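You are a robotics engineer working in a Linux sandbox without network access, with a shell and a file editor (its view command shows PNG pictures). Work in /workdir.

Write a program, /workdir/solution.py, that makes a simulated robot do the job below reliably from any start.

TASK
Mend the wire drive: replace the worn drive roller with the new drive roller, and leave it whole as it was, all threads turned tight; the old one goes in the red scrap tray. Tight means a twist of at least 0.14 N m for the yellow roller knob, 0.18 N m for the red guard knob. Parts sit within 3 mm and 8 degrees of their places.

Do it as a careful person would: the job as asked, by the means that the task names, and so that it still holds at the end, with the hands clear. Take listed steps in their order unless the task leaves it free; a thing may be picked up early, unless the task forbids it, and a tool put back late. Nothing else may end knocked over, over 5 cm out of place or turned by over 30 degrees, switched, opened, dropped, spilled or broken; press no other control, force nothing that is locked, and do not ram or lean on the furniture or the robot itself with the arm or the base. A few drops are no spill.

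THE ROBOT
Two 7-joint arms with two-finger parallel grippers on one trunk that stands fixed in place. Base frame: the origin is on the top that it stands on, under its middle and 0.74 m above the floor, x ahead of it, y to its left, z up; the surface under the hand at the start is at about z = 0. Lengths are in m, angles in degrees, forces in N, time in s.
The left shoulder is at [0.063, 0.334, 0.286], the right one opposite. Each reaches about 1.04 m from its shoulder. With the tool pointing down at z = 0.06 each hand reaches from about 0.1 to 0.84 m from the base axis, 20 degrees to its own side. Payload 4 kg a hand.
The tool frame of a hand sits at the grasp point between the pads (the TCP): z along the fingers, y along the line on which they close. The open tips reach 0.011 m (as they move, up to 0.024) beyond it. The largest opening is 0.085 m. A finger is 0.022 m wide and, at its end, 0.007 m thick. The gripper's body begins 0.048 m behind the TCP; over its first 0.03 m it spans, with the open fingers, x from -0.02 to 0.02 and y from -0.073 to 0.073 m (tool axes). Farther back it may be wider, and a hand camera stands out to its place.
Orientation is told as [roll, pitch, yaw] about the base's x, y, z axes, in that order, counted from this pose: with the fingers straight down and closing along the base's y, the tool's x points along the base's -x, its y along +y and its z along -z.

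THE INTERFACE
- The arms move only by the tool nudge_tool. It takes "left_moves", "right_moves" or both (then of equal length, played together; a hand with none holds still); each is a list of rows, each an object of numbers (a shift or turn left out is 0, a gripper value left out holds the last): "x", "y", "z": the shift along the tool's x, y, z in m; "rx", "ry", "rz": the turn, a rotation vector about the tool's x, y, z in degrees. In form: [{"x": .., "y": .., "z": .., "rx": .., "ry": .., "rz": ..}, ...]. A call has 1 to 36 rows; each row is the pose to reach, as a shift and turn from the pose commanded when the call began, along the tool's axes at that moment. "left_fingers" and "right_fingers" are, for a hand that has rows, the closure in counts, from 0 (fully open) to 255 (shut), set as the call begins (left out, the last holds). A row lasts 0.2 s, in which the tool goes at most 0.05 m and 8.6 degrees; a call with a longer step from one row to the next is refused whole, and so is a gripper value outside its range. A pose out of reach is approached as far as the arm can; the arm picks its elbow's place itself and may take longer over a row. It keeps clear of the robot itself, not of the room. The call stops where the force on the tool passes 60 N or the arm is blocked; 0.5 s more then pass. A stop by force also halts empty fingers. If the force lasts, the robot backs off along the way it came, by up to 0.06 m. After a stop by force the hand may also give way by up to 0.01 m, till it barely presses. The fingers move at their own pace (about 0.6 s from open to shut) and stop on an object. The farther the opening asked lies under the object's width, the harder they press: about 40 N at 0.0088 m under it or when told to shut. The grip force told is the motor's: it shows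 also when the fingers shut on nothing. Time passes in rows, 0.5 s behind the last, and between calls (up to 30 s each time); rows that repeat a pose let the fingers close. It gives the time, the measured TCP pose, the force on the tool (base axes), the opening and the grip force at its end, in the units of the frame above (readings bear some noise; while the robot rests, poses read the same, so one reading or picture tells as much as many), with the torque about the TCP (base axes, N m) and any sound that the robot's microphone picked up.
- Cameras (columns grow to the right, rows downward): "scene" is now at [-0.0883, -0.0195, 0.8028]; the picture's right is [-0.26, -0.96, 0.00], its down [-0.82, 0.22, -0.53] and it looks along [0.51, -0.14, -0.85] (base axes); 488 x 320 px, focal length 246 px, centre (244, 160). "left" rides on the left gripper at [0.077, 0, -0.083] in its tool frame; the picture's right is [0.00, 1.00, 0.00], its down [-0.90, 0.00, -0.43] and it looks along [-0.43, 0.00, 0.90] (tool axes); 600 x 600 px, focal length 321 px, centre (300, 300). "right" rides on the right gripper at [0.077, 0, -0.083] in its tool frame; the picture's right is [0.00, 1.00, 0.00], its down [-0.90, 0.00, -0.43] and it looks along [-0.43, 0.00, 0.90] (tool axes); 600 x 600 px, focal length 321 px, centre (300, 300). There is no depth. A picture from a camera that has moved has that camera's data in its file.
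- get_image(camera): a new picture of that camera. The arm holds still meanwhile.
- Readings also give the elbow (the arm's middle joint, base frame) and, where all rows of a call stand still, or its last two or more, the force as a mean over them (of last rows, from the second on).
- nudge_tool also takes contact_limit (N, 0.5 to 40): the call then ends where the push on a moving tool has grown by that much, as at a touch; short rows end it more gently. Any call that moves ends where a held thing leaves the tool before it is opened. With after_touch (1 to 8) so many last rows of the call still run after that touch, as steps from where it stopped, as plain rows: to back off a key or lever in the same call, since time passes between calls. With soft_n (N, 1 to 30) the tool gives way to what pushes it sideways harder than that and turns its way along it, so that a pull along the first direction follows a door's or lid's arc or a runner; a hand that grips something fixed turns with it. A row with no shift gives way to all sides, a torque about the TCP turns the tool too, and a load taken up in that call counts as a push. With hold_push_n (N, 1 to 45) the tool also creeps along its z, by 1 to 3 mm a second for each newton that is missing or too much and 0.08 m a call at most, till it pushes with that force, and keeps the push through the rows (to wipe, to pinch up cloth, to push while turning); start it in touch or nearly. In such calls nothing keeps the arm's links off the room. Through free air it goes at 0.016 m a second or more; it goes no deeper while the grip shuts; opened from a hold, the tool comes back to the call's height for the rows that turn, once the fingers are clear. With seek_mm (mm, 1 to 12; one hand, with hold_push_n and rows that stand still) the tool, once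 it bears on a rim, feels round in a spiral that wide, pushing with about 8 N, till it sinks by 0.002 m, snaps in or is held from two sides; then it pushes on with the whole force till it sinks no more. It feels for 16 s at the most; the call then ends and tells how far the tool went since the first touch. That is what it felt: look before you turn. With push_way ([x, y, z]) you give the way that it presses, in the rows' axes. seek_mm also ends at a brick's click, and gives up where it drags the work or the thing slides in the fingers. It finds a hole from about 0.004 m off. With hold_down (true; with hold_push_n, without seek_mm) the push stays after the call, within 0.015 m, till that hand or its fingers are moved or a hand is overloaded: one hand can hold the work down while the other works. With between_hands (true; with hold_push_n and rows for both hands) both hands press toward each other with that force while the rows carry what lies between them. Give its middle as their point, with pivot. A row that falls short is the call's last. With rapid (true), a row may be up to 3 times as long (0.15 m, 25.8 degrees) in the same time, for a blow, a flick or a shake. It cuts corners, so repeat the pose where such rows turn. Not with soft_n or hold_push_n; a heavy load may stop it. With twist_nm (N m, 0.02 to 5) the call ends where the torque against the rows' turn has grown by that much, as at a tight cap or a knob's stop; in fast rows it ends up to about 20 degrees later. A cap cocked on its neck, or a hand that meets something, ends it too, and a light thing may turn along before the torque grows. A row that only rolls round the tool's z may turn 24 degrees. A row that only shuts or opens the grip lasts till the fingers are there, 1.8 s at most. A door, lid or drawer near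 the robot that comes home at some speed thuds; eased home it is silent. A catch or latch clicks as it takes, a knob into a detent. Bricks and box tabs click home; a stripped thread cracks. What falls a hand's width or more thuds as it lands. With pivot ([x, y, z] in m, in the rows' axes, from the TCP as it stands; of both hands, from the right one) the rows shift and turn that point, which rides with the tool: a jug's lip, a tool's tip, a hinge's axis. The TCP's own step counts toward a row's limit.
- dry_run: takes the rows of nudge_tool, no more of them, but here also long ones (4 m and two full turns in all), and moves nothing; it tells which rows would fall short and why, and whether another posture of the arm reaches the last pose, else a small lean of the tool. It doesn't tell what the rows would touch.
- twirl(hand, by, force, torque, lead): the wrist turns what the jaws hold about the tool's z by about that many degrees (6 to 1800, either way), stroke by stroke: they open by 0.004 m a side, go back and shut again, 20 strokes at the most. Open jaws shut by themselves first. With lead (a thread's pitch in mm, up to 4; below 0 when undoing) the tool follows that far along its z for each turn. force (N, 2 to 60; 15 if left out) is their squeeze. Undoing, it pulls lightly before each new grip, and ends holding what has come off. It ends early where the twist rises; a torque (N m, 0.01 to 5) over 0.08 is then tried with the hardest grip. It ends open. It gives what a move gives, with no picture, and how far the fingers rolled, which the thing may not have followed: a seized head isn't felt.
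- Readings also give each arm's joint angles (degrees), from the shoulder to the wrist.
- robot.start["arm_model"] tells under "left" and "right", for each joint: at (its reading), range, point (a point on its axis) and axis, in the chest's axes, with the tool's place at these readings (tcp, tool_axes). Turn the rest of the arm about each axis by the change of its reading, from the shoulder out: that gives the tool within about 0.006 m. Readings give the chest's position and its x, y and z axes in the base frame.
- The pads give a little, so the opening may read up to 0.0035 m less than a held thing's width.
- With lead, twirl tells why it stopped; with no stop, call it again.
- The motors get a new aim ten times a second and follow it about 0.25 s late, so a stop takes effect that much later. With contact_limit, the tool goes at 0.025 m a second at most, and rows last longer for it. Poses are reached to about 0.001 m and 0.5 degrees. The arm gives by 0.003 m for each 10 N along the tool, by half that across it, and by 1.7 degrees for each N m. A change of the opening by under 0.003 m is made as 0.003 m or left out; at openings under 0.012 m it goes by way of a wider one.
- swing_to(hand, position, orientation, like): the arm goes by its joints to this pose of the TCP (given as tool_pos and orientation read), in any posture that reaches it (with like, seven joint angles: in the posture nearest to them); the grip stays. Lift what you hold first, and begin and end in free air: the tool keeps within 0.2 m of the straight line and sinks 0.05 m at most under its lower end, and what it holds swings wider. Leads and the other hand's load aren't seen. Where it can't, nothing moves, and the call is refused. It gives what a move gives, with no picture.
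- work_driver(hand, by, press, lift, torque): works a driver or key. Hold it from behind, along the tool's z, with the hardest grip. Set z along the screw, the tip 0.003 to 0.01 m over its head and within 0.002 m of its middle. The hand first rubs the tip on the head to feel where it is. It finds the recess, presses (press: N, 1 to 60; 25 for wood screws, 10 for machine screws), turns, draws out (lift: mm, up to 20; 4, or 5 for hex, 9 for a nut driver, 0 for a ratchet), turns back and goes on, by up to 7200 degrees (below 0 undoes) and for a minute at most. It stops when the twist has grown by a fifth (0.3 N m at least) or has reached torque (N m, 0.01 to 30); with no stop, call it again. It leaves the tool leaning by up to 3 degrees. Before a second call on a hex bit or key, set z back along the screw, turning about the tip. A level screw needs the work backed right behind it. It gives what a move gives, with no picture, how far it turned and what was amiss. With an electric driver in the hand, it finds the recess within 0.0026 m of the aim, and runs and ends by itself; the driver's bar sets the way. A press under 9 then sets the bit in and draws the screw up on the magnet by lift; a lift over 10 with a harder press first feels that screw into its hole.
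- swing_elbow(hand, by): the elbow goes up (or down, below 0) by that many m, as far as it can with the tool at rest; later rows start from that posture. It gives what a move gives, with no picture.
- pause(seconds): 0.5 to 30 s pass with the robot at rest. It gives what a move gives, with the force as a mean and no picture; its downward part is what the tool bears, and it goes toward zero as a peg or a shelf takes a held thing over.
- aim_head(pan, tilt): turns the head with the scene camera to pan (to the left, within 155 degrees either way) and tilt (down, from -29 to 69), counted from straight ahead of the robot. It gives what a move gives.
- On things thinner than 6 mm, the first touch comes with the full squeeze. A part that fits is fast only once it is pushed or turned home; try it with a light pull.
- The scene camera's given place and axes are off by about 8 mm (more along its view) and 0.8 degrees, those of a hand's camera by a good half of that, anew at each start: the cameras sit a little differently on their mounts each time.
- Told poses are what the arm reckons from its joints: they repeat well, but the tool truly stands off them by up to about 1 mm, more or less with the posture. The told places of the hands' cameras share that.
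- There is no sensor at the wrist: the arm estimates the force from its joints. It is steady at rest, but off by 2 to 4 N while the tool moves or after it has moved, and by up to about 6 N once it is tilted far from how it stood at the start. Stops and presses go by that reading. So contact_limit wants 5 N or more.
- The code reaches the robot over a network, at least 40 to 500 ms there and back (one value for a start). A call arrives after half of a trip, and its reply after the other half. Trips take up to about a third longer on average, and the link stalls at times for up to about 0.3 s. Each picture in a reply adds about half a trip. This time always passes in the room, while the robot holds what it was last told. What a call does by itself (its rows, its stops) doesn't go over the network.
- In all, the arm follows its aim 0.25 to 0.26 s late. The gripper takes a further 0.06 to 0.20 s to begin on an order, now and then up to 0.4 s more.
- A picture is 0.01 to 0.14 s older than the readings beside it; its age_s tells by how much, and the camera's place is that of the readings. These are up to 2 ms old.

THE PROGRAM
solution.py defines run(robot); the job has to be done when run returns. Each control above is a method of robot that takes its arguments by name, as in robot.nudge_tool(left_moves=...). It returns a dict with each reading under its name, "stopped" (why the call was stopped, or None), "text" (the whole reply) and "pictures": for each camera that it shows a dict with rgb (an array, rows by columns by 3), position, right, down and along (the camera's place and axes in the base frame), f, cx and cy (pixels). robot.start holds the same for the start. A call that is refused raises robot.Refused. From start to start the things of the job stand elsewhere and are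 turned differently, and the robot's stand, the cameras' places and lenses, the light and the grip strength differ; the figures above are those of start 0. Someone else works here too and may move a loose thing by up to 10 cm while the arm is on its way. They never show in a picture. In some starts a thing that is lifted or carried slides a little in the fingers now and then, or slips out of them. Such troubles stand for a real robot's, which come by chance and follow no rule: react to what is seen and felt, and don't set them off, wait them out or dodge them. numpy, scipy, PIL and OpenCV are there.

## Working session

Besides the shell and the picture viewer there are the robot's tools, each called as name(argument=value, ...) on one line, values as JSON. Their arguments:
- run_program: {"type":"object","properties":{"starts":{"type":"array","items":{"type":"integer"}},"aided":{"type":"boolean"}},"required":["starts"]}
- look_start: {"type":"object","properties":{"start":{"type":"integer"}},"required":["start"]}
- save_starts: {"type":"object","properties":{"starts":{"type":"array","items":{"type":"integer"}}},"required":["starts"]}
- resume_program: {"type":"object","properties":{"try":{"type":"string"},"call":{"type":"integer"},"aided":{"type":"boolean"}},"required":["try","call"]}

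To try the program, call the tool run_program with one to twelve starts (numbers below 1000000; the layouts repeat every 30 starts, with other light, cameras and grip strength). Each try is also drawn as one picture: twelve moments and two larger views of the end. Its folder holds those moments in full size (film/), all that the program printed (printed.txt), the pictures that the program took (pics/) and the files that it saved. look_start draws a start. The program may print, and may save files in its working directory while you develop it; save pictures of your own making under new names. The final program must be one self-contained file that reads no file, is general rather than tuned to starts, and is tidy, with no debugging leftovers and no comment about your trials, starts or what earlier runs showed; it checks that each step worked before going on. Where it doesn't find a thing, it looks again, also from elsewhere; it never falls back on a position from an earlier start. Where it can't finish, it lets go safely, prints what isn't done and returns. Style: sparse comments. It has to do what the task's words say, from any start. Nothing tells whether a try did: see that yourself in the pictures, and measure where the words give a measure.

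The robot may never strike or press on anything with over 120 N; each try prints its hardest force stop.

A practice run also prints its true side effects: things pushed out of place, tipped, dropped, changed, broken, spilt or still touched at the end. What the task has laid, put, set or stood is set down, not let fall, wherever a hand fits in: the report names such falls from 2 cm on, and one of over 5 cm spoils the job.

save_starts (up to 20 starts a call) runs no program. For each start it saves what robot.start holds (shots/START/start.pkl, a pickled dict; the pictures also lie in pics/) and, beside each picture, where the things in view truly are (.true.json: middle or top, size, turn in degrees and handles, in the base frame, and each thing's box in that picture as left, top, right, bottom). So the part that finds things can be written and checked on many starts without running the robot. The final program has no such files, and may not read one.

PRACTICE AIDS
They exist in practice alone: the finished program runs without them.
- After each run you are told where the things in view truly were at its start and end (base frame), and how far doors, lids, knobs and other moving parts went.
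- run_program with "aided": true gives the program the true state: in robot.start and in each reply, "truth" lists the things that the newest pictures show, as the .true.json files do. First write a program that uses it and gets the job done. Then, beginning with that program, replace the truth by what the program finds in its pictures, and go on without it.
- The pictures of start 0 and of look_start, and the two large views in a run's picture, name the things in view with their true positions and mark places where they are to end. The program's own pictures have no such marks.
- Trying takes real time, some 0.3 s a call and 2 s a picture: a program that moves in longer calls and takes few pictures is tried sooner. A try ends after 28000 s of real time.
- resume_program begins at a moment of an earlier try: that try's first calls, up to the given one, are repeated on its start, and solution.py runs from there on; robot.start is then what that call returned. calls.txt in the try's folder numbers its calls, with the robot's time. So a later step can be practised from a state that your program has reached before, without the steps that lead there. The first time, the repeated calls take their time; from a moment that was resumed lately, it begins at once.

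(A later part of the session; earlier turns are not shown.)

```bash
cd /workdir && ls && wc -l src/*.py
```

```text
build.py
cal0.pkl
climbs.py
dev.py
holds.py
kin.py
layouts.txt
lg.sh
lib0.py
lib1.py
margins.py
mont.py
mounts.pkl
mounts2.pkl
parks.py
pics
runs
shots
slips.py
solution.py
spills.py
src
src_v015
src_v033
src_v040
start0
t1.py
t10.py
t11.py
t12.py
t13.py
t14.py
t15.py
t16.py
t17.py
t18.py
t19.py
t2.py
t20.py
t3.py
t4.py
t5.py
t6.py
t7.py
t8.py
t9.py
troubles.py
v0.py
view
x_drag.py
x_drop.py
x_flip.py
x_pull.py
x_seat.py
x_spill.py
x_spill2.py
x_stress.py
x_tight.py
x_tight2.py
  500 src/10_vision.py
  121 src/20_arm.py
  699 src/30_job.py
   46 src/90_debug.py
 1366 total
```

```bash
cd /workdir && cat src/30_job.py
```

```text
class Part:
    def __init__(self, name, shape, width, middle, depth, period, length=0.0):
        self.name, self.shape, self.width = name, shape, width
        self.middle, self.depth = middle, depth  # where the pads take it, and how far that lies beyond the TCP
        self.period = period  # the turn after which it fits its seat again; 0 for a knob
        self.spine = np.linspace(-length, length, 5)[:, None] / 2 * [0, 1, 0]
        self.pose = self.seat = None
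        self.held = self.pinch = None  # while it is held: its pose in the tool's frame, and the fingers' opening

    def grip(self, pose, yaw, lean=0.0):
        R = slant(pose.R[:, 2], 25) @ tool_pose(pose.p, yaw, lean).R
        pads = np.maximum(pose.apply(self.middle * UP), [-np.inf, -np.inf, self.middle])
        return Pose(pads - R[:, 2] * (self.depth + 0.011 * abs(np.sin(lean * DEG))), R)

    def handle(self):
        """The pose and width to take it by: its own, or its upper edge's where a flat part stands on its side."""
        x, y, _ = self.pose.R[2]
        y, steep = (0, 0.6) if self.shape is GUARD else (y, 0.85)
        spin = about_z(np.arctan2(y, x) / DEG)
        if self.period and np.hypot(x, y) > steep:
            return self.pose @ Pose(self.shape.BODY.mean(0), spin) @ Pose([0.008, 0, 0], ON_EDGE.T), 0.011
        return self.pose, self.width

    def gap(self, points):
        return apart(points[..., None, :], self.pose.apply(self.spine)).min(-1) - self.width / 2

    def seen_at(self, pose, views=()):
        """Notes where the part rests: on its seat, flat on the table either way up, or askew on something."""
        if pose.tilt > 90:
            pose = self.shape.flipped(pose)
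        if self.pose and abs(wrap(pose.yaw - self.pose.yaw)) > 90:
            pose = pose @ Pose(ORIGIN, about_z(180))
        off, flat = self.seat.inverse() @ pose, Pose(pose.p, about_z(pose.yaw))
        if apart(off.p, ORIGIN) < 0.003 and abs(off.p[2]) < (0.002 if self.period else STUD):
            self.pose = self.seat
        elif views and self.shape.on_back(views, pose):
            self.pose = flat.at_height(self.shape.back)
        elif pose.p[2] < 0.0035 and pose.tilt < 14:
            self.pose = flat.at_height(0)
        else:
            self.pose = pose

    def seated(self):
        return self.pose is self.seat

    def on_table(self):
        return not self.held and self.pose is not None and self.pose.p[2] == 0

    def upside_down(self):
        return self.pose.p[2] == self.shape.back


HOME = (0.31, -0.13, 0.28)
LOOKOUTS = [((0.31, -0.13), 0), ((0.26, 0.03), 0), ((0.33, -0.31), 0), ((0.27, -0.12), -90),
            ((0.30, 0.10), -90), ((0.42, -0.05), 0), ((0.27, -0.15), -180), ((0.42, -0.25), 0)]
HANDOVER, LEFT_REST = tool_pose([0.35, -0.02, 0.33], -90, 90), tool_pose([0.38, 0.45, 0.4], 0)
HIGH, ABOVE_DRIVE, TRAY_FLOOR = 0.32, 0.168, 0.004
CELL, ATTEMPTS = 4 * MM, 8
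THREAD, STUD = 0.0062, 0.012  # how far above its seat a knob meets its thread, and the top of its stud
TIGHT = {RED: 0.18, YELLOW: 0.14}

# Boxes in the drive's frame: round the whole of it, and round its plate, its pressure arm and its three posts.
DRIVE_OUTSIDE = np.array([[[-0.05, -0.132, -0.1], [0.078, 0.092, 0.011]], [[-0.03, -0.135, -0.1], [0.067, 0.09, 0.132]]])
DRIVE_INSIDE = np.array([[[-0.03, -0.135, 0], [0.067, 0.082, 0.072]], [[0.014, -0.09, 0], [0.067, 0.09, 0.1]]]
                        + [[[-0.006, y - 0.006, 0], [0.006, y + 0.006, z]]
                           for y, z in ((-0.055, 0.126), (0, 0.1), (0.055, 0.126))])


def cramp(points):
    """How far points of the table lie within the awkward reach round the trunk and the two shoulders."""
    zones = ((ORIGIN, 0.22), ((0.063, -0.334, 0), 0.33), ((0.063, 0.334, 0), 0.25))
    return 3 * sum(np.maximum(radius - apart(points, middle), 0) for middle, radius in zones)


def distinct(poses):
    places = []
    for pose in poses:
        if all(apart(pose.p, place) > 0.04 for place in places):
            places.append(pose.p)
            yield pose


def hand_points(opening):
    """Points on the outside of the hand, in the tool's frame; the first twelve are at the fingertips."""
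    half = opening / 2
    sections = [(0.011, half, 0.022), (0.011, half + 0.007, 0.022), (0.011, half + 0.013, 0.0),
                (0.015, half + 0.025, -0.025), (0.02, 0.073, -0.048), (0.04, 0.073, -0.08), (0.045, 0.05, -0.13)]
    points = [[a * x, b * y, z] for x, y, z in sections for a in (-1, 0, 1) for b in (-1, 1)]
    return np.array(points + [[x, y, z] for x in (0.06, 0.1) for y in (-0.025, 0.025) for z in (-0.07, -0.11)])


class Job:
    def __init__(self, robot):
        self.robot, self.arm, self.left = robot, Arm(robot, "right"), Arm(robot, "left")
        self.red = Part("the red knob", RED, 0.0265, 0.0085, 0.0185, 0)
        self.yellow = Part("the yellow knob", YELLOW, 0.0265, 0.0085, 0.0185, 0)
        self.guard = Part("the guard", GUARD, 0.054, 0.006, 0.017, 360, length=0.12)
        self.worn = Part("the worn roller", WORN, 0.04, 0.006, 0.019, 90)
        self.new = Part("the new roller", NEW, 0.04, 0.006, 0.019, 90)
        self.parts = [self.red, self.yellow, self.guard, self.worn, self.new]
        self.camera = self.drive = self.tray = None
        self.table = grid((0.25, -0.05), 0.36, CELL, 0.0)
        self.bare = np.zeros(self.table.shape[:2], bool)

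    # Moving

    def go(self, *goals, **options):
        arrived = self.arm.move(*goals, **options)
        self.check_hold()
        if not arrived:
            raise Blocked(f"the arm didn't get there ({self.arm.stopped})")

    def lift(self, by, step):
        self.go(self.arm.aim.shifted(by * UP), step=step)

    def carried(self):
        return next((part for part in self.parts if part.held), None)

    def check_hold(self):
        part = self.carried()
        if part and self.arm.stopped:
            self.arm.play([self.arm.aim] * 3)
        if part and self.arm["width"] < part.pinch - 0.007:
            self.let_go(part)
            raise Failure(f"{part.name} slipped out of the fingers")

    def unwind(self):
        """Brings the elbow back up after the wrist's turning has swung it aside."""
        if abs(self.arm["joint angles"][2]) > 35:
            if not self.arm.move(self.raised(0.26)):
                self.travel(Pose(HOME, self.arm.aim.R))
            self.arm.swing(HOME)

    def raised(self, height):
        return self.arm.aim.at_height(max(self.arm.aim.p[2], height))

    def route(self, goal):
        return [self.raised(ABOVE_DRIVE), goal.at_height(max(ABOVE_DRIVE, goal.p[2])), goal]

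    def travel(self, goal):
        rise, *onward = self.route(goal)
        if apart(goal.p, rise.p) < 0.012 and abs(wrap(heading(goal) - heading(rise))) < 10:
            return self.go(goal)
        if rise.p[2] > self.arm.aim.p[2] + MM:
            self.go(rise, step=0.02)
        self.go(*onward)

    def press_down(self, goal, force=6):
        """Lowers the tool to a touch; tells how far above the goal that came."""
        self.arm.move(goal, step=3 * MM, contact_limit=force)
        self.check_hold()
        return self.arm.pose.p[2] - goal.p[2]

    def clearance(self, tool, opening, part):
        """How far the hand keeps from the drive, the leaflet behind it and the other loose parts."""
        points = tool.apply(hand_points(opening))
        local = self.drive.inverse().apply(points)
        boxes = DRIVE_INSIDE if tool.p[2] > 0.08 else DRIVE_OUTSIDE
        drive = np.maximum(boxes[:, None, 0] - local, local - boxes[:, None, 1]).max(-1).min()
        leaflet = max((0.085 + 0.35 * local[:, 2] - local[:, 0]).min(), 0.006)
        others = [other.gap(points[points[:, 2] < 2 * other.middle]).min(initial=1.0)
                  for other in self.parts if other is not part and other.on_table()]
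        return min(drive, leaflet, *others)

    # Looking

    def look(self):
        picture = self.robot.get_image(camera="right")["pictures"]["right"]
        self.camera = self.camera or Camera(picture)
        view = View(picture, self.camera)
        view.tool = view.told @ self.arm.lens.inverse() if self.arm.lens else self.arm.pose
        return view

    def lookouts(self):
        for (x, y), yaw in LOOKOUTS:
            arrived = self.arm.move(*self.route(tool_pose([x, y, HIGH], yaw)))
            self.check_hold()
            if arrived:
                yield self.look()

    def map_table(self, view):
        colours, seen = view.plan(self.table)
        colours = cv2.GaussianBlur(colours, (0, 0), 0.7)
        grey = colours.mean(-1)
        relief = cv2.morphologyEx(grey, cv2.MORPH_GRADIENT, np.ones((3, 3), np.uint8))
        self.bare |= seen & (np.ptp(colours, axis=-1) < 0.15 * grey) & (relief < 0.11 * grey) & (grey > 75)

    def clutter(self, points):
        """The share of the points that aren't over bare table."""
        cells = np.clip(np.round((points - self.table[0, 0])[:, :2] / CELL).astype(int), 0, len(self.table) - 1)
        return 1 - self.bare[cells[:, 0], cells[:, 1]].mean()

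    def survey(self):
        self.left.retire()
        self.left.move(LEFT_REST)
        self.arm.retire()
        self.arm.swing([*LOOKOUTS[0][0], HIGH + 0.04])
        self.drive = first(map(self.study, self.lookouts()), "the drive wasn't found")
        for part in self.parts:
            part.seat = self.drive @ SEATS[part.shape]
            part.pose = None if part is self.new else part.seat
        log("mount", self.camera.mount * 1e3, "drive", self.drive.p, self.drive.yaw)  #D
        for count, view in enumerate(self.lookouts()):
            self.map_table(view)
            self.tray = self.tray or find_tray(view)
            roller = spot(NEW, view, self.drive.p, 0.4)
            if roller:
                self.new.seen_at(roller)
            if count >= 1 and self.tray and self.new.pose:
                return
        raise Failure("the new roller wasn't found" if self.tray else "the scrap tray wasn't found")

    def study(self, overview):
        """The drive's frame, from an overview that shows it and from closer views all round."""
        rough, views = find_drive(overview), [overview]
        if not rough:
            return None
        for x, y, z, yaw in ((0, 0.055, 0.22, 0), (0, 0.055, 0.16, 0), (0.02, 0, 0.17, 0), (0, 0, 0.16, -90),
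                             (0, 0.055, 0.16, -90), (0, 0, 0.2, -135), (0, 0.055, 0.17, -180)):
            if self.arm.move(tool_pose(rough.apply([x, y, z]), rough.yaw + yaw)):
                views.append(self.look())
        drive = calibrate(self.camera, views, rough)
        if drive:
            self.arm.agree_with(views)
            for view in views:
                self.map_table(view)
        return drive

    def see_on_table(self, part, radius):
        pose = spot(part.shape, self.look(), part.pose.at_height(0).p, radius)
        if not pose:
            raise Failure(f"{part.name} isn't seen on the table")
        part.seen_at(pose)

    def inspect(self, part, near):
        """Looks at a place from three sides; tells whether the part is there."""
        x, y, _ = self.drive.inverse().apply(near.p)
        point = self.drive.apply([min(x, 0.05), y, 0.21])
        point[:2] *= max(1, 0.22 / apart(point, ORIGIN))
        views = []
        for yaw in (-180, -90, 0):
            self.arm.move(*self.route(tool_pose(point, self.drive.yaw + yaw)))
            views.append(self.look())
        pose = resting_pose(part.shape, views, near, part.seat)
        if pose:
            part.seen_at(pose, views)
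        return bool(pose)

    def leads(self, part):
        """Where a lost part may be: where it was last, then where the lookouts show something like it."""
        yield part.pose
        faint = []
        for view in self.lookouts():
            for z in (0, 0.075):
                seen = sightings(part.shape, view, part.pose.at_height(z).p, 0.35)
                yield from (pose for match, pose in seen if match > 0.55)
                faint += [pose for _, pose in seen if not z]
        yield from sorted(faint, key=lambda pose: apart(pose.p, part.pose.p))[:12]

    def locate(self, part):
        """Finds a part that isn't where it was thought to be."""
        self.arm.move(self.raised(0.21), step=0.01)
        self.unwind()
        self.arm.open(0.085)
        if not any(self.inspect(part, near) for near in distinct(self.leads(part))):
            raise Failure(f"{part.name} wasn't found")
        log("located", part.name, part.pose.p * 1e3, part.pose.yaw, part.pose.tilt, part.seated())  #D

    def rise_of(self, part):
        """How far the part stands above its seat."""
        view, slack = self.look(), np.array([0.25 * MM, 0.6 * MM, 3 * MM, 0, 0, 3 * DEG * bool(part.period)])
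        match, pose = part.shape.best(view, (part.shape.fit([view], part.seat.shifted(z * MM * UP), slack, 2 * MM,
                                                            view.tool.R) for z in range(0, 14, 3)))
        log("rise", part.name, (pose.p - part.seat.p) * 1e3, pose.yaw - part.seat.yaw, match)  #D
        if match < 0.6:
            raise Failure(f"{part.name} isn't seen at its seat")
        return pose.p[2] - part.seat.p[2]

    def check_seated(self, part):
        if self.rise_of(part) > 0.002:
            raise Failure(f"{part.name} stands above its seat")
        part.pose = part.seat

    def measure_hold(self, part):
        """Finds how the part sits in the fingers; tells whether that could be seen."""
        view, shape = self.look(), part.shape
        expected, axes = view.tool @ part.held, view.tool.R
        roll = {0: 0, 90: 4, 360: 0.5}[part.period] * DEG
        match, pose = shape.best(view, [shape.fit([view], expected, np.array([MM, MM, 0, 0, 0, roll]), 2 * MM, axes)])
        log("hold", part.name, (view.tool.inverse() @ pose).p * 1e3, pose.yaw - heading(view.tool), match)  #D
        if part.period:
            slack = np.array([4 * MM, 0.7 * MM, 4 * MM, 1 * DEG, 6 * DEG, 2 * roll])
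            slid = shape.best(view, (shape.settle([view], expected.shifted(axes @ [x, 0, z] * MM), slack, 3 * MM, axes)
                                     for x in range(-10, 11, 5) for z in (0, 6)))
            if slid[0] > match + 0.07:
                match, pose = slid
                log("slid", part.name, (view.tool.inverse() @ pose).p * 1e3, pose.tilt, match)  #D
        if match > 0.5:
            part.held = view.tool.inverse() @ pose
        return match > 0.5

    def look_at_tray(self):
        for _ in range(4):
            self.travel(tool_pose(self.tray.p + [0.05, 0, ABOVE_DRIVE], 0))
            before, tray = self.tray, find_tray(self.look())
            log("tray", tray and tray.p, tray and tray.yaw)  #D
            self.tray = tray or first(map(find_tray, self.lookouts()), "the scrap tray wasn't found")
            if apart(self.tray.p, before.p) < 0.03:
                return

    def in_tray(self, part):
        return apart(part.pose.p, self.tray.p) < 0.055 and part.pose.p[2] < 0.015
< truncated lines 315-380 >
...IN)
        return sorted(np.vstack([length * circle(16) for length in (0.05, 0.1)]), key=cost)[:6]

    def drag(self, part):
        """Slides a part over the table with the shut fingertips on its top."""
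        tools = (tool_pose(part.pose.at_height(0).p, self.drive.yaw - spin, lean) @ Pose(-0.024 * UP)
                 for lean in (0, -15, 15, -30, 30, -45, 45) for spin in range(0, 181, 45))
        tool, way = first(((tool, way) for tool in tools if self.clearance(tool.shifted(0.008 * UP), 0, part) > 0
                           and self.arm.reaches(*self.route(tool))
                           for way in self.ways_out(part) if self.arm.reaches(*self.route(tool), tool.shifted(way))),
                          f"{part.name} is out of reach")
        log("drag", part.name, way * 1e3, heading(tool), 180 - tool.tilt)  #D
        self.go(self.raised(ABOVE_DRIVE), step=0.02)
        self.arm.shut()
        self.travel(tool.shifted(0.04 * UP))
        self.press_down(tool)
        self.arm.move(self.arm.aim.shifted(way), step=0.004, hold_push_n=8)
        part.pose = part.pose.shifted(way)
        self.arm.move(self.raised(0.1), step=0.01)

    def take_from_seat(self, part):
        self.arm.open(part.width + 0.012)
        tool = part.grip(part.seat, self.drive.yaw - 90 * (part is self.guard))
        self.travel(tool.shifted(0.035 * UP))
        self.check_seated(part)
        if self.press_down(tool, 8) > 2 * MM:
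            raise Failure(f"something is in the way at {part.name}")
        self.close_on(part)
        self.lift(0.032, step=0.005)

    def straddle(self, knob, yaw):
        """Sets the open fingers round a knob on its thread; tells how far it stands above its seat."""
        rise = self.rise_of(knob)
        knob.pose = knob.seat.shifted(max(rise, 0) * UP)
        self.go(knob.grip(knob.pose, self.drive.yaw + yaw).shifted(0.5 * MM * UP), step=0.008)
        return rise

    def hover_over(self, knob, yaw):
        self.arm.open(0.04)
        self.travel(knob.grip(knob.seat, self.drive.yaw + yaw).shifted(0.03 * UP))

    def unscrew(self, knob):
        self.hover_over(knob, -180)
        last, force = -1.0, 35
        for _ in range(10):
            rise = self.straddle(knob, -180)
            if rise < last + 0.5 * MM:
                force = 60
                if rise > THREAD - 1.5 * MM:  # it binds at the end of its thread: ease it back in first
                    self.straddle(knob, 0)
                    self.arm.twirl(by=360, force=35, lead=1.0, torque=0.25)
                    rise = self.straddle(knob, -180)
            last = rise
            if "come off" in self.arm.twirl(by=-720, force=force, lead=-1.0):
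                knob.pose = knob.seat.at_height(self.arm.pose.p[2] - knob.depth - knob.middle - 0.5 * MM)
                self.close_on(knob)
                return self.lift(0.009, step=0.005)
        raise Failure(f"{knob.name} didn't come off")

    def draw_out(self):
        """Brings a round part off the drive by the shortest way, just over what it stood on."""
        self.arm.move(self.arm.aim.shifted(self.drive.R @ [-0.075, 0, 0.005]), step=0.012)
        self.check_hold()

    def take(self, part):
        self.unwind()
        if not part.seated():
            return self.pick_up(part)
        if part.period:
            self.take_from_seat(part)
        else:
            self.unscrew(part)
        if part is not self.guard:
            self.draw_out()

    # Putting down

    def let_go(self, part):
        part.pose, part.held = self.arm.pose @ part.held, None
        self.arm.open(part.pinch + 0.011)

    def free_places(self, part):
        """Points of bare table with room for the part, each with the tool's yaw there; the handiest first."""
        bare = cv2.morphologyEx(self.bare.astype(np.uint8), cv2.MORPH_CLOSE, np.ones((3, 3), np.uint8))
        bare[self.drive.inverse().apply(self.table)[..., 0] > 0.08] = 0
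        room = distance_transform_edt(np.pad(bare, 1))[1:-1, 1:-1] * CELL
        for other in self.parts:
            if other.on_table():
                room = np.minimum(room, other.gap(self.table) - 0.022)
        room[apart(self.table, ORIGIN) < 0.11] = 0
        awkward = apart(self.table, part.seat.p) + cramp(self.table)
        options, tried = [], []
        for order, yaw in enumerate((self.drive.yaw - 90, self.drive.yaw)):
            along = np.round(part.spine @ about_z(yaw + 90).T / CELL).astype(int)[:, :2]
            spare = np.min([np.roll(room, shift, (0, 1)) for shift in along], 0) - part.width / 2
            cost = awkward - 5 * np.minimum(spare, 0.04) + 0.03 * order
            options += [(cost[i, j], self.table[i, j], yaw)
                        for i, j in np.argwhere(spare > 0.016) if i % 3 == j % 3 == 0]
        for _, point, yaw in sorted(options, key=itemgetter(0)):
            if len(tried) < 25 and all(apart(point, place) > 0.03 or yaw != way for place, way in tried):
                tried.append((point, yaw))
                yield Pose(point), yaw

    def set_down(self, part, places, floor):
        """Sets the part down at the first of the tool's poses that will do."""
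        def above(tool, height):
            body = part.shape.BODY
            return tool.shifted((floor + height - (tool @ part.held).apply(body)[:, 2].min() + body[:, 2].min()) * UP)

        for tool in (above(place, 0.0) for place in places):
            if self.clearance(tool, part.pinch + 0.018, part) > 0.005 and self.arm.reaches(*self.route(tool)):
                self.travel(above(tool, 0.028))
                if self.arm is not self.left:
                    self.measure_hold(part)
                if self.press_down(above(tool, -0.006)) < 0.016:
                    self.let_go(part)
                    return self.lift(0.045, step=0.015)
        raise Failure(f"there is no place for {part.name}")

    def park(self, part):
        tools = (part.grip(place, yaw) for place, yaw in self.free_places(part))
        self.set_down(part, (Pose(tool.p, slant((tool @ part.held).R[:, 2], 30).T @ tool.R) for tool in tools), 0.0)
        self.see_on_table(part, 0.03)

    def turn_over(self, part):
        """Passes a part to the left hand, which takes it from the other side and lays it down."""
        right, left, back = self.arm, self.left, Pose(-0.07 * UP)
        # The hands hold the guard side by side, and a knob crosswise.
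        aside, roll, yaws = (-0.035, 0, (-90, 90)) if part is self.guard else (0, 90, range(0, 360, 3))

        def grip(pose, yaw):
            return pose @ part.grip(Pose(ORIGIN), yaw) @ Pose([aside, 0, 0])

        self.travel(Pose(HOME, right.aim.R))
        right.swing(HOME)
        self.go(tool_pose(HOME, -90), HANDOVER, HANDOVER @ Pose(ORIGIN, about_z(roll)))
        self.measure_hold(part)
        upright = part.shape.flipped(right.pose @ part.held)
        tool = max((grip(upright, yaw) for yaw in yaws), key=lambda tool: tool.R[2, 0])
        try:
            left.swing([0.34, 0.3, 0.4])
            if left.move(tool @ back) and left.move(tool, step=3 * MM, contact_limit=10):
                left.shut()
            if abs(left["width"] - part.width) > 0.004:
                raise Failure(f"the left hand didn't get {part.name}")
            self.let_go(part)
            right.move(right.aim @ back, tool_pose([0.33, -0.31, HIGH], 0))
            self.arm, part.held = left, left.pose.inverse() @ upright
            self.go(tool_pose([0.3, 0.05, HIGH], 45))
            left.swing([0.3, 0.05, HIGH])
            self.set_down(part, (grip(place, wrap(yaw - 45, 180) + 45) for place, yaw in self.free_places(part)), 0.0)
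        finally:
            if self.arm is left:
                self.lower_and_let_go()
            self.arm = right
            left.open(0.085)
            left.move(left.aim @ back, (left.aim @ back).at_height(HIGH), LEFT_REST)

    def lower_and_let_go(self):
        with suppress(Failure, self.robot.Refused):
            if self.carried():
                self.press_down(self.arm.aim.at_height(0.02))
                self.let_go(self.carried())

    def take_off(self, part):
        self.take(part)
        self.park(part)

    def scrap(self, part):
        self.take(part)
        self.look_at_tray()
        yaw = wrap(self.tray.yaw + 30, 90) - 30
        place = Pose(self.tray.p + about_z(yaw) @ [0.012, 0, TRAY_FLOOR])
        self.set_down(part, (part.grip(place, yaw, lean) for lean in (0, 7, 14, 21)), TRAY_FLOOR)
        view = self.look()
        match, part.pose = part.shape.best(view, [part.shape.settle([view], Pose(part.pose.p).at_height(TRAY_FLOOR),
                                                                    LYING, 5 * MM)])
        log("scrapped", part.pose.p, match)  #D
        self.look_at_tray()
        if match < 0.5 or not self.in_tray(part):
            raise Failure(f"{part.name} isn't seen in the tray")

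    # Fitting

    def tool_for(self, part, rise):
        """The tool's pose that holds the part this far above its seat."""
        goal = part.seat.shifted(rise * UP)
        spin = wrap(self.drive.yaw - heading(goal @ part.held.inverse()))
        if part.period:
            spin = round(spin / part.period) * part.period
        tool = goal @ Pose(ORIGIN, about_z(spin)) @ part.held.inverse()
        if tool.tilt < 166 or abs(wrap(heading(tool) - self.drive.yaw, 90)) > 13:
            raise Failure(f"{part.name} sits askew in the fingers")
        return tool

    def slip_on(self, part, clear, rest):
        """Lowers the part from the height clear of its posts to where it rests on them."""
        def shortfall(tool):
            return self.press_down(tool.at_height(self.tool_for(part, rest - 0.004).p[2]), 7) - 0.004

        self.travel(self.tool_for(part, clear + 0.015))
        for attempt in range(3):
            seen = self.measure_hold(part)
            self.go(self.tool_for(part, clear + (0.003 if seen else 0.012)), step=0.006)
            if not (self.measure_hold(part) or seen):
                raise Failure(f"{part.name} isn't seen in the fingers")
            short = shortfall(self.tool_for(part, rest))
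            log("slip_on", part.name, short * 1e3)  #D
            if short > 0.0015:
                self.arm.play([self.arm.aim] * 5, hold_push_n=10, seek_mm=3 + attempt)
                self.arm.play([self.arm.aim.shifted(0.004 * UP)] * 2)
                self.check_hold()
                short = shortfall(self.arm.pose)
                log("sought", part.name, short * 1e3)  #D
            if short < 0.0015:
                return self.let_go(part)
            self.lift(clear - rest - short + 0.008, step=0.005)
        raise Failure(f"{part.name} didn't go onto its seat")

    def mount(self, part):
        self.take(part)
        self.slip_on(part, 0.018 if part is self.guard else 0.024, 0.0)
        self.lift(0.035, step=0.01)
        self.check_seated(part)

    def screw_on(self, knob):
        if knob.seated():
            self.hover_over(knob, 0)
        else:
            self.take(knob)
            self.slip_on(knob, STUD, THREAD)
        self.straddle(knob, 0)
        for _ in range(9):
            stop = self.arm.twirl(by=720, force=35, lead=1.0, torque=0.25)
            if self.straddle(knob, 0) < 1.2 * MM and stop:
                twist, stands = self.tighten()
                if stands and twist > TIGHT[knob.shape] + 0.07:
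                    self.check_seated(knob)
                    print(f"{knob.name.capitalize()} took a twist of {twist:.2f} N m.")
                    return
        self.unscrew(knob)
        raise Failure(f"{knob.name} didn't get tight")

    def tighten(self):
        """Turns a knob hand-tight; tells the greatest twist, and whether the fingers ended by riding up its lobes."""
        def step(degrees):
            self.arm.play([self.arm.aim @ Pose(ORIGIN, about_z(degrees))] * 3)
            return self.arm["ft_torque"][2], self.arm["width"]

        idle = np.mean([step(2.0)[0] for _ in range(8)][1:])
        self.arm.shut()
        twists, widths = np.transpose([step(1.25) for _ in range(48)])
        self.arm.open(0.04)
        log("tight", idle, np.round((twists - idle) * 100).astype(int).tolist())  #D
        return uniform_filter1d(twists, 5).max() - idle, (widths - np.minimum.accumulate(widths)).max() > 0.3 * MM

    # The job

    def steps(self):
        """Each step's words, its part, its work, and the test that a part found anew needs no more of it."""
        return [
            ("take off the red knob", self.red, self.take_off, Part.on_table),
            ("take off the guard", self.guard, self.take_off, Part.on_table),
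            ("take off the yellow knob", self.yellow, self.take_off, Part.on_table),
            ("scrap the worn roller", self.worn, self.scrap, self.in_tray),
            ("fit the new roller", self.new, self.mount, Part.seated),
            ("screw the yellow knob tight", self.yellow, self.screw_on, lambda knob: False),
            ("fit the guard", self.guard, self.mount, Part.seated),
            ("screw the red knob tight", self.red, self.screw_on, lambda knob: False),
        ]

    def recover(self, part, done):
        """After a failure, brings the part to rest flat on the table, unless it is on its seat or where it belongs."""
        for _ in range(4):
            if part.held and part.upside_down():
                self.turn_over(part)
            elif part.held:
                self.park(part)
            self.locate(part)
            if part.on_table() or part.seated() or done(part):
                return
            self.pick_up(part)
        raise Failure(f"{part.name} doesn't lie flat")

    def persist(self, part, work, done):
        for attempt in range(ATTEMPTS):
            try:
                if attempt:
                    self.recover(part, done)
                    if done(part):
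                        return
                return work(part)
            except (Failure, self.robot.Refused) as failure:
                log("FAILURE", failure)  #D
                if attempt == ATTEMPTS - 1:
                    raise

    def stand_clear(self):
        """Puts down whatever is still held and lifts the hand away."""
        with suppress(Failure, self.robot.Refused):
            if self.carried():
                self.park(self.carried())
        self.lower_and_let_go()
        self.arm.move(self.raised(0.28), step=0.02)


def run(robot):
    robot = Logged(robot)  #D
    job = Job(robot)
    steps = job.steps()
    try:
        job.survey()
        while steps:
            log("=====", steps[0][0])  #D
            job.persist(*steps[0][1:])
            steps.pop(0)
        print("Done: the new roller is fitted, both knobs are tight and the worn roller is in the tray.")
    except (Failure, robot.Refused) as failure:
        print(f"Stopped: {failure}. Not done: " + "; ".join(step[0] for step in steps) + ".")
    job.stand_clear()
```

```bash
cd /workdir && sed -n 312,384p src/30_job.py && cat src/20_arm.py && cat src/90_debug.py && cat build.py
```

```text
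    def in_tray(self, part):
        return apart(part.pose.p, self.tray.p) < 0.055 and part.pose.p[2] < 0.015

    # Taking

    def close_on(self, part):
        width = part.handle()[1]
        self.arm.shut()
        if abs(self.arm["width"] - width) > 0.004:
            self.arm.open(width + 0.016)
            raise Failure(f"the fingers missed {part.name}")
        part.held, part.pinch = self.arm.pose.inverse() @ part.pose, self.arm["width"]
        self.measure_hold(part)

    def choose_grip(self, part, opening, blocked):
        """The handiest grip on a loose part that is in reach and unlike the blocked ones, or None."""
        (pose, width), options = part.handle(), []
        spins = (90, 270) if part is self.guard or width < part.width else range(0, 360, 15)
        for spin, lean in product(spins, (0, -10, 10, -20, 20)):
            tool = part.grip(pose, (pose if part.period else self.drive).yaw + spin, lean)
            room, across = self.clearance(tool, opening, part), tool.R[:, 1]
            cost = (abs(heading(tool) + 70) / 90 + abs(lean) / 4 - 150 * min(room, 0.02) + 10 * (room < 0.002)
                    + 30 * abs(across @ pose.R[:, 2]) + 8 * (part is self.new and spin % 90 > 0)
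                    + 3 * part.on_table() * self.clutter(tool.apply(hand_points(opening + 0.008)[:12])))
            tried = any(abs(across @ other.R[:, 1]) > 0.9 and tool.R[:, 2] @ other.R[:, 2] > 0.96 for other in blocked)
            if room > (-0.004 if part.on_table() else -0.012) and not tried:
                options.append((cost, tool))
        tools = (tool for _, tool in sorted(options, key=itemgetter(0)))
        return next((tool for tool in tools if self.arm.reaches(*self.route(tool))), None)

    def approach(self, part, tool):
        """Brings the hand over a grip, looking anew at each stage; gives the corrected grip, or None."""
        for height, radius in ((0.14, 0.13), (0.04, 0.13), (0.04, 0.02)):
            self.travel(tool.shifted(height * UP))
            if part.on_table():
                before = part.pose
                self.see_on_table(part, radius)
                if apart(part.pose.p, before.p) > 0.008:
                    return None
                spin = about_z(wrap(part.pose.yaw - before.yaw, part.period) if part.period else 0)
                tool = Pose(part.pose.p + spin @ (tool.p - before.p), spin @ tool.R)
        return tool

    def pick_up(self, part):
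        opening, blocked = max(part.handle()[1] + (0.018 if part.on_table() else 0.014), 0.036), []
        self.arm.open(opening)
        for _ in range(6):
            tool = self.choose_grip(part, opening, blocked)
            if not tool:
                break
            with suppress(Blocked):
                tool = self.approach(part, tool)
                log("pick", part.name, tool and (tool.p * 1e3, heading(tool), 180 - tool.tilt, self.clearance(tool, opening, part)))  #D
                if tool and self.press_down(tool, 8) < 2 * MM:
                    self.close_on(part)
            if part.held:
                return self.lift(0.03, step=0.005)
            blocked += [tool] if tool else []
        if part.pose.p[2] < 0.02:
            self.drag(part)
        raise Failure(f"{part.name} couldn't be picked up")

    def ways_out(self, part):
        """Shifts over bare table that take a part clear of the drive and the robot, the best first."""
        def cost(way):
            track = np.vstack([part.pose.shifted(s * way).apply(part.shape.BODY) for s in np.linspace(0.3, 1, 8)])
            end = part.pose.p + way
            return self.clutter(track) + cramp(end) + 4 * max(0.14 - apart(end, self.drive.p), 0) + apart(way, ORIGIN)
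        return sorted(np.vstack([length * circle(16) for length in (0.05, 0.1)]), key=cost)[:6]

    def drag(self, part):
        """Slides a part over the table with the shut fingertips on its top."""


class Failure(Exception):
    """A step did not work."""


class Blocked(Failure):
    """The arm did not get where it was sent."""


def first(findings, complaint):
    for finding in findings:
        if finding:
            return finding
    raise Failure(complaint)


def tool_pose(point, yaw, lean=0.0):
    return Pose(point, about_z(yaw) @ turn([0, lean * DEG, 0]) @ DOWN)


def heading(tool, mirror=1):
    """The tool's yaw, counted within the range of the right wrist, or mirrored, of the left."""
    return wrap(Pose(tool.p, tool.R @ DOWN).yaw + 141 * mirror) - 141 * mirror


class Arm:
    def __init__(self, robot, side):
        self.robot, self.side, self.mirror = robot, side, 1 if side == "right" else -1
        self.lens, self.bias = None, np.zeros(3)
        self.take(robot.start)

    def __getitem__(self, reading):
        return self.reply[f"{self.side}_{reading}"]

    def agree_with(self, views):
        """Finds the camera's told place on the tool, and the steady error of the tool's own readings."""
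        terms = np.vstack([np.hstack([view.tool.R, np.eye(3)[:, :2]]) for view in views])
        x = np.linalg.lstsq(terms, np.concatenate([view.told.p - view.tool.p for view in views]), rcond=None)[0]
        log("agree", x * 1e3)  #D
        turns = Rotation.from_matrix([view.tool.R.T @ view.told.R for view in views])
        self.lens, self.bias = Pose(x[:3], turns.mean().as_matrix()), np.append(x[3:], 0)
        self.pose, self.aim = self.pose.shifted(self.bias), self.aim.shifted(self.bias)

    def take(self, reply, aim=None):
        """Notes a reply. Rows count from the commanded pose, from which friction keeps the tool a little off."""
        self.reply, self.stopped = reply, reply.get("stopped")
        turned = Rotation.from_euler("xyz", self["orientation"], degrees=True).as_matrix()
        self.aim = self.pose = Pose(self["tool_pos"] + self.bias, turned @ DOWN)
        if aim and not self.stopped and np.linalg.norm(aim.p - self.pose.p) < 2.5 * MM:
            off = Rotation.from_matrix(self.pose.R @ aim.R.T).as_rotvec()
            self.aim = aim.varied(0.4 * np.r_[self.pose.p - aim.p, off])
        note_reply(self)  #D

    def path(self, goals, step, swing):
        poses, start = [], self.aim
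        wound = self.mirror * (self["joint angles"][6] - 135)
        wound += wrap(heading(start) - wound)
        for goal in goals:
            spin = wrap(heading(goal) - wound)
            if abs(spin) > 15:
                spin = heading(goal, self.mirror) - wound
            wound += spin
            rest = Rotation.from_matrix(about_z(-spin) @ goal.R @ start.R.T).as_rotvec()
            count = int(max(np.linalg.norm(goal.p - start.p) / step, (abs(spin) + np.linalg.norm(rest) / DEG) / swing)) + 1
            poses += [Pose(start.p + s * (goal.p - start.p), about_z(s * spin) @ turn(s * rest) @ start.R)
                      for s in np.arange(1, count + 1) / count]
            start = goal
        return poses

    def rows(self, poses):
        rows, last = [], np.zeros(3)
        for pose in poses:
            step = self.aim.inverse() @ pose
            short = Rotation.from_matrix(step.R).as_rotvec(degrees=True)
            last = min(short, short - 360 * unit(short), key=lambda way: np.linalg.norm(way - last))
            rows.append(dict(zip(("x", "y", "z", "rx", "ry", "rz"), np.r_[step.p, last].tolist())))
        return rows

    def play(self, poses, **options):
        options[f"{self.side}_moves"] = self.rows(poses)
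        self.take(self.robot.nudge_tool(**options), poses[-1])

    def move(self, *goals, step=0.03, **options):
        """Goes through the poses; tells whether it got to the last one."""
        poses = self.path(goals, step, 8.0) + [goals[-1]]
        for begin in range(0, len(poses), 20):
            stretch = poses[begin:begin + 20]
            self.play(stretch, **options)
            if self.stopped or np.linalg.norm(self.pose.p - stretch[-1].p) > 4 * MM:
                return False
        return True

    def retire(self):
        """Draws the hand up and back toward the trunk."""
        x, y, _ = self.aim.p
        self.move(Pose([min(x, 0.38), y, 0.4], self.aim.R))

    def reaches(self, *goals):
        try:
            reply = self.robot.dry_run(**{f"{self.side}_moves": self.rows(self.path(goals, 0.1, 25.0))})
        except self.robot.Refused:
            return False
        log("dry", goals[-1].p, heading(goals[-1]), reply["text"][:200])  #D
        return "fall short" not in reply["text"]

    def open(self, width):
        self.play([self.aim], **{f"{self.side}_fingers": int(np.clip(255 * (1 - width / 0.0853), 0, 255))})

    def shut(self):
        self.open(0.0)

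    def twirl(self, **options):
        self.take(self.robot.twirl(hand=self.side, **options))
        return self.stopped or ""

    def swing(self, point):
        """Goes to a point, fingers down, with the elbow up and the wrist unwound."""
        with suppress(self.robot.Refused):
            self.take(self.robot.swing_to(hand=self.side, position=list(map(float, point)), orientation=[0, 0, 0],
                                          like=[39, 15, 0, 100, 0, 60, 141]))


_state = {"t": 0, "n": 0, "file": None}


def log(*items):
    def text(x):
        if isinstance(x, np.ndarray):
            return np.array2string(x, precision=4 if np.abs(x).max() < 1 else 2, suppress_small=True)
        if isinstance(x, (float, np.floating)):
            return f"{x:.3f}"
        if isinstance(x, (list, tuple)):
            return "(" + " ".join(map(text, x)) + ")"
        return str(x)
    _state["file"] = _state["file"] or open("log.txt", "w", buffering=1)
    line = f"{_state['t']:7.1f} " + " ".join(map(text, items))
    _state["file"].write(line + "\n")
    if items[0] in ("FAILURE", "located"):
        print(line[:100])


def note_reply(arm):
    r = arm.reply
    _state["t"] = r["t"]
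    extra = [l for l in r["text"].split("\n") if not l.startswith(("t:", "left_", "right_", "chest", "head pan", "left joints", "right joints"))]
    log("   ", arm.side[0], arm["tool_pos"].__repr__(), arm["orientation"].__repr__(), "F", arm["ft_force"].__repr__(), "Tz", arm["ft_torque"][2].__repr__(),
        "w", arm["width"].__repr__(), "J", [round(a) for a in arm["joint angles"]], " | ".join(extra)[:400])


def note_truth(job, reply):
    _state["n"] += 1
    log("  pic", _state["n"], [f"{t['name'][:3]}:{[round(1e3*c) for c in t['centre']]},{t['yaw']:.0f},{t['tilt']}".replace(" ", "") for t in reply.get("truth", [])
                 if "centre" in t and any(k in t["name"] for k in ("guard", "roller"))])


class Logged:
    def __init__(self, robot):
        self._robot = robot

    def __getattr__(self, name):
        return getattr(self._robot, name)

    def get_image(self, **options):
        reply = self._robot.get_image(**options)
        note_truth(None, reply)
        return reply
import glob, sys
final = 'final' in sys.argv
out = ''
for f in sorted(glob.glob('/workdir/src/*.py')):
    if final and 'debug' in f: continue
    for l in open(f):
        if final and l.rstrip().endswith('#D'): continue
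        out += l
for extra in sys.argv[1:]:
    if extra.endswith('.py'): out += '\n\n' + open(extra).read()
open('/workdir/solution.py', 'w').write(out)
compile(out, 'solution.py', 'exec'); print(len(out.split('\n')), 'lines')
```

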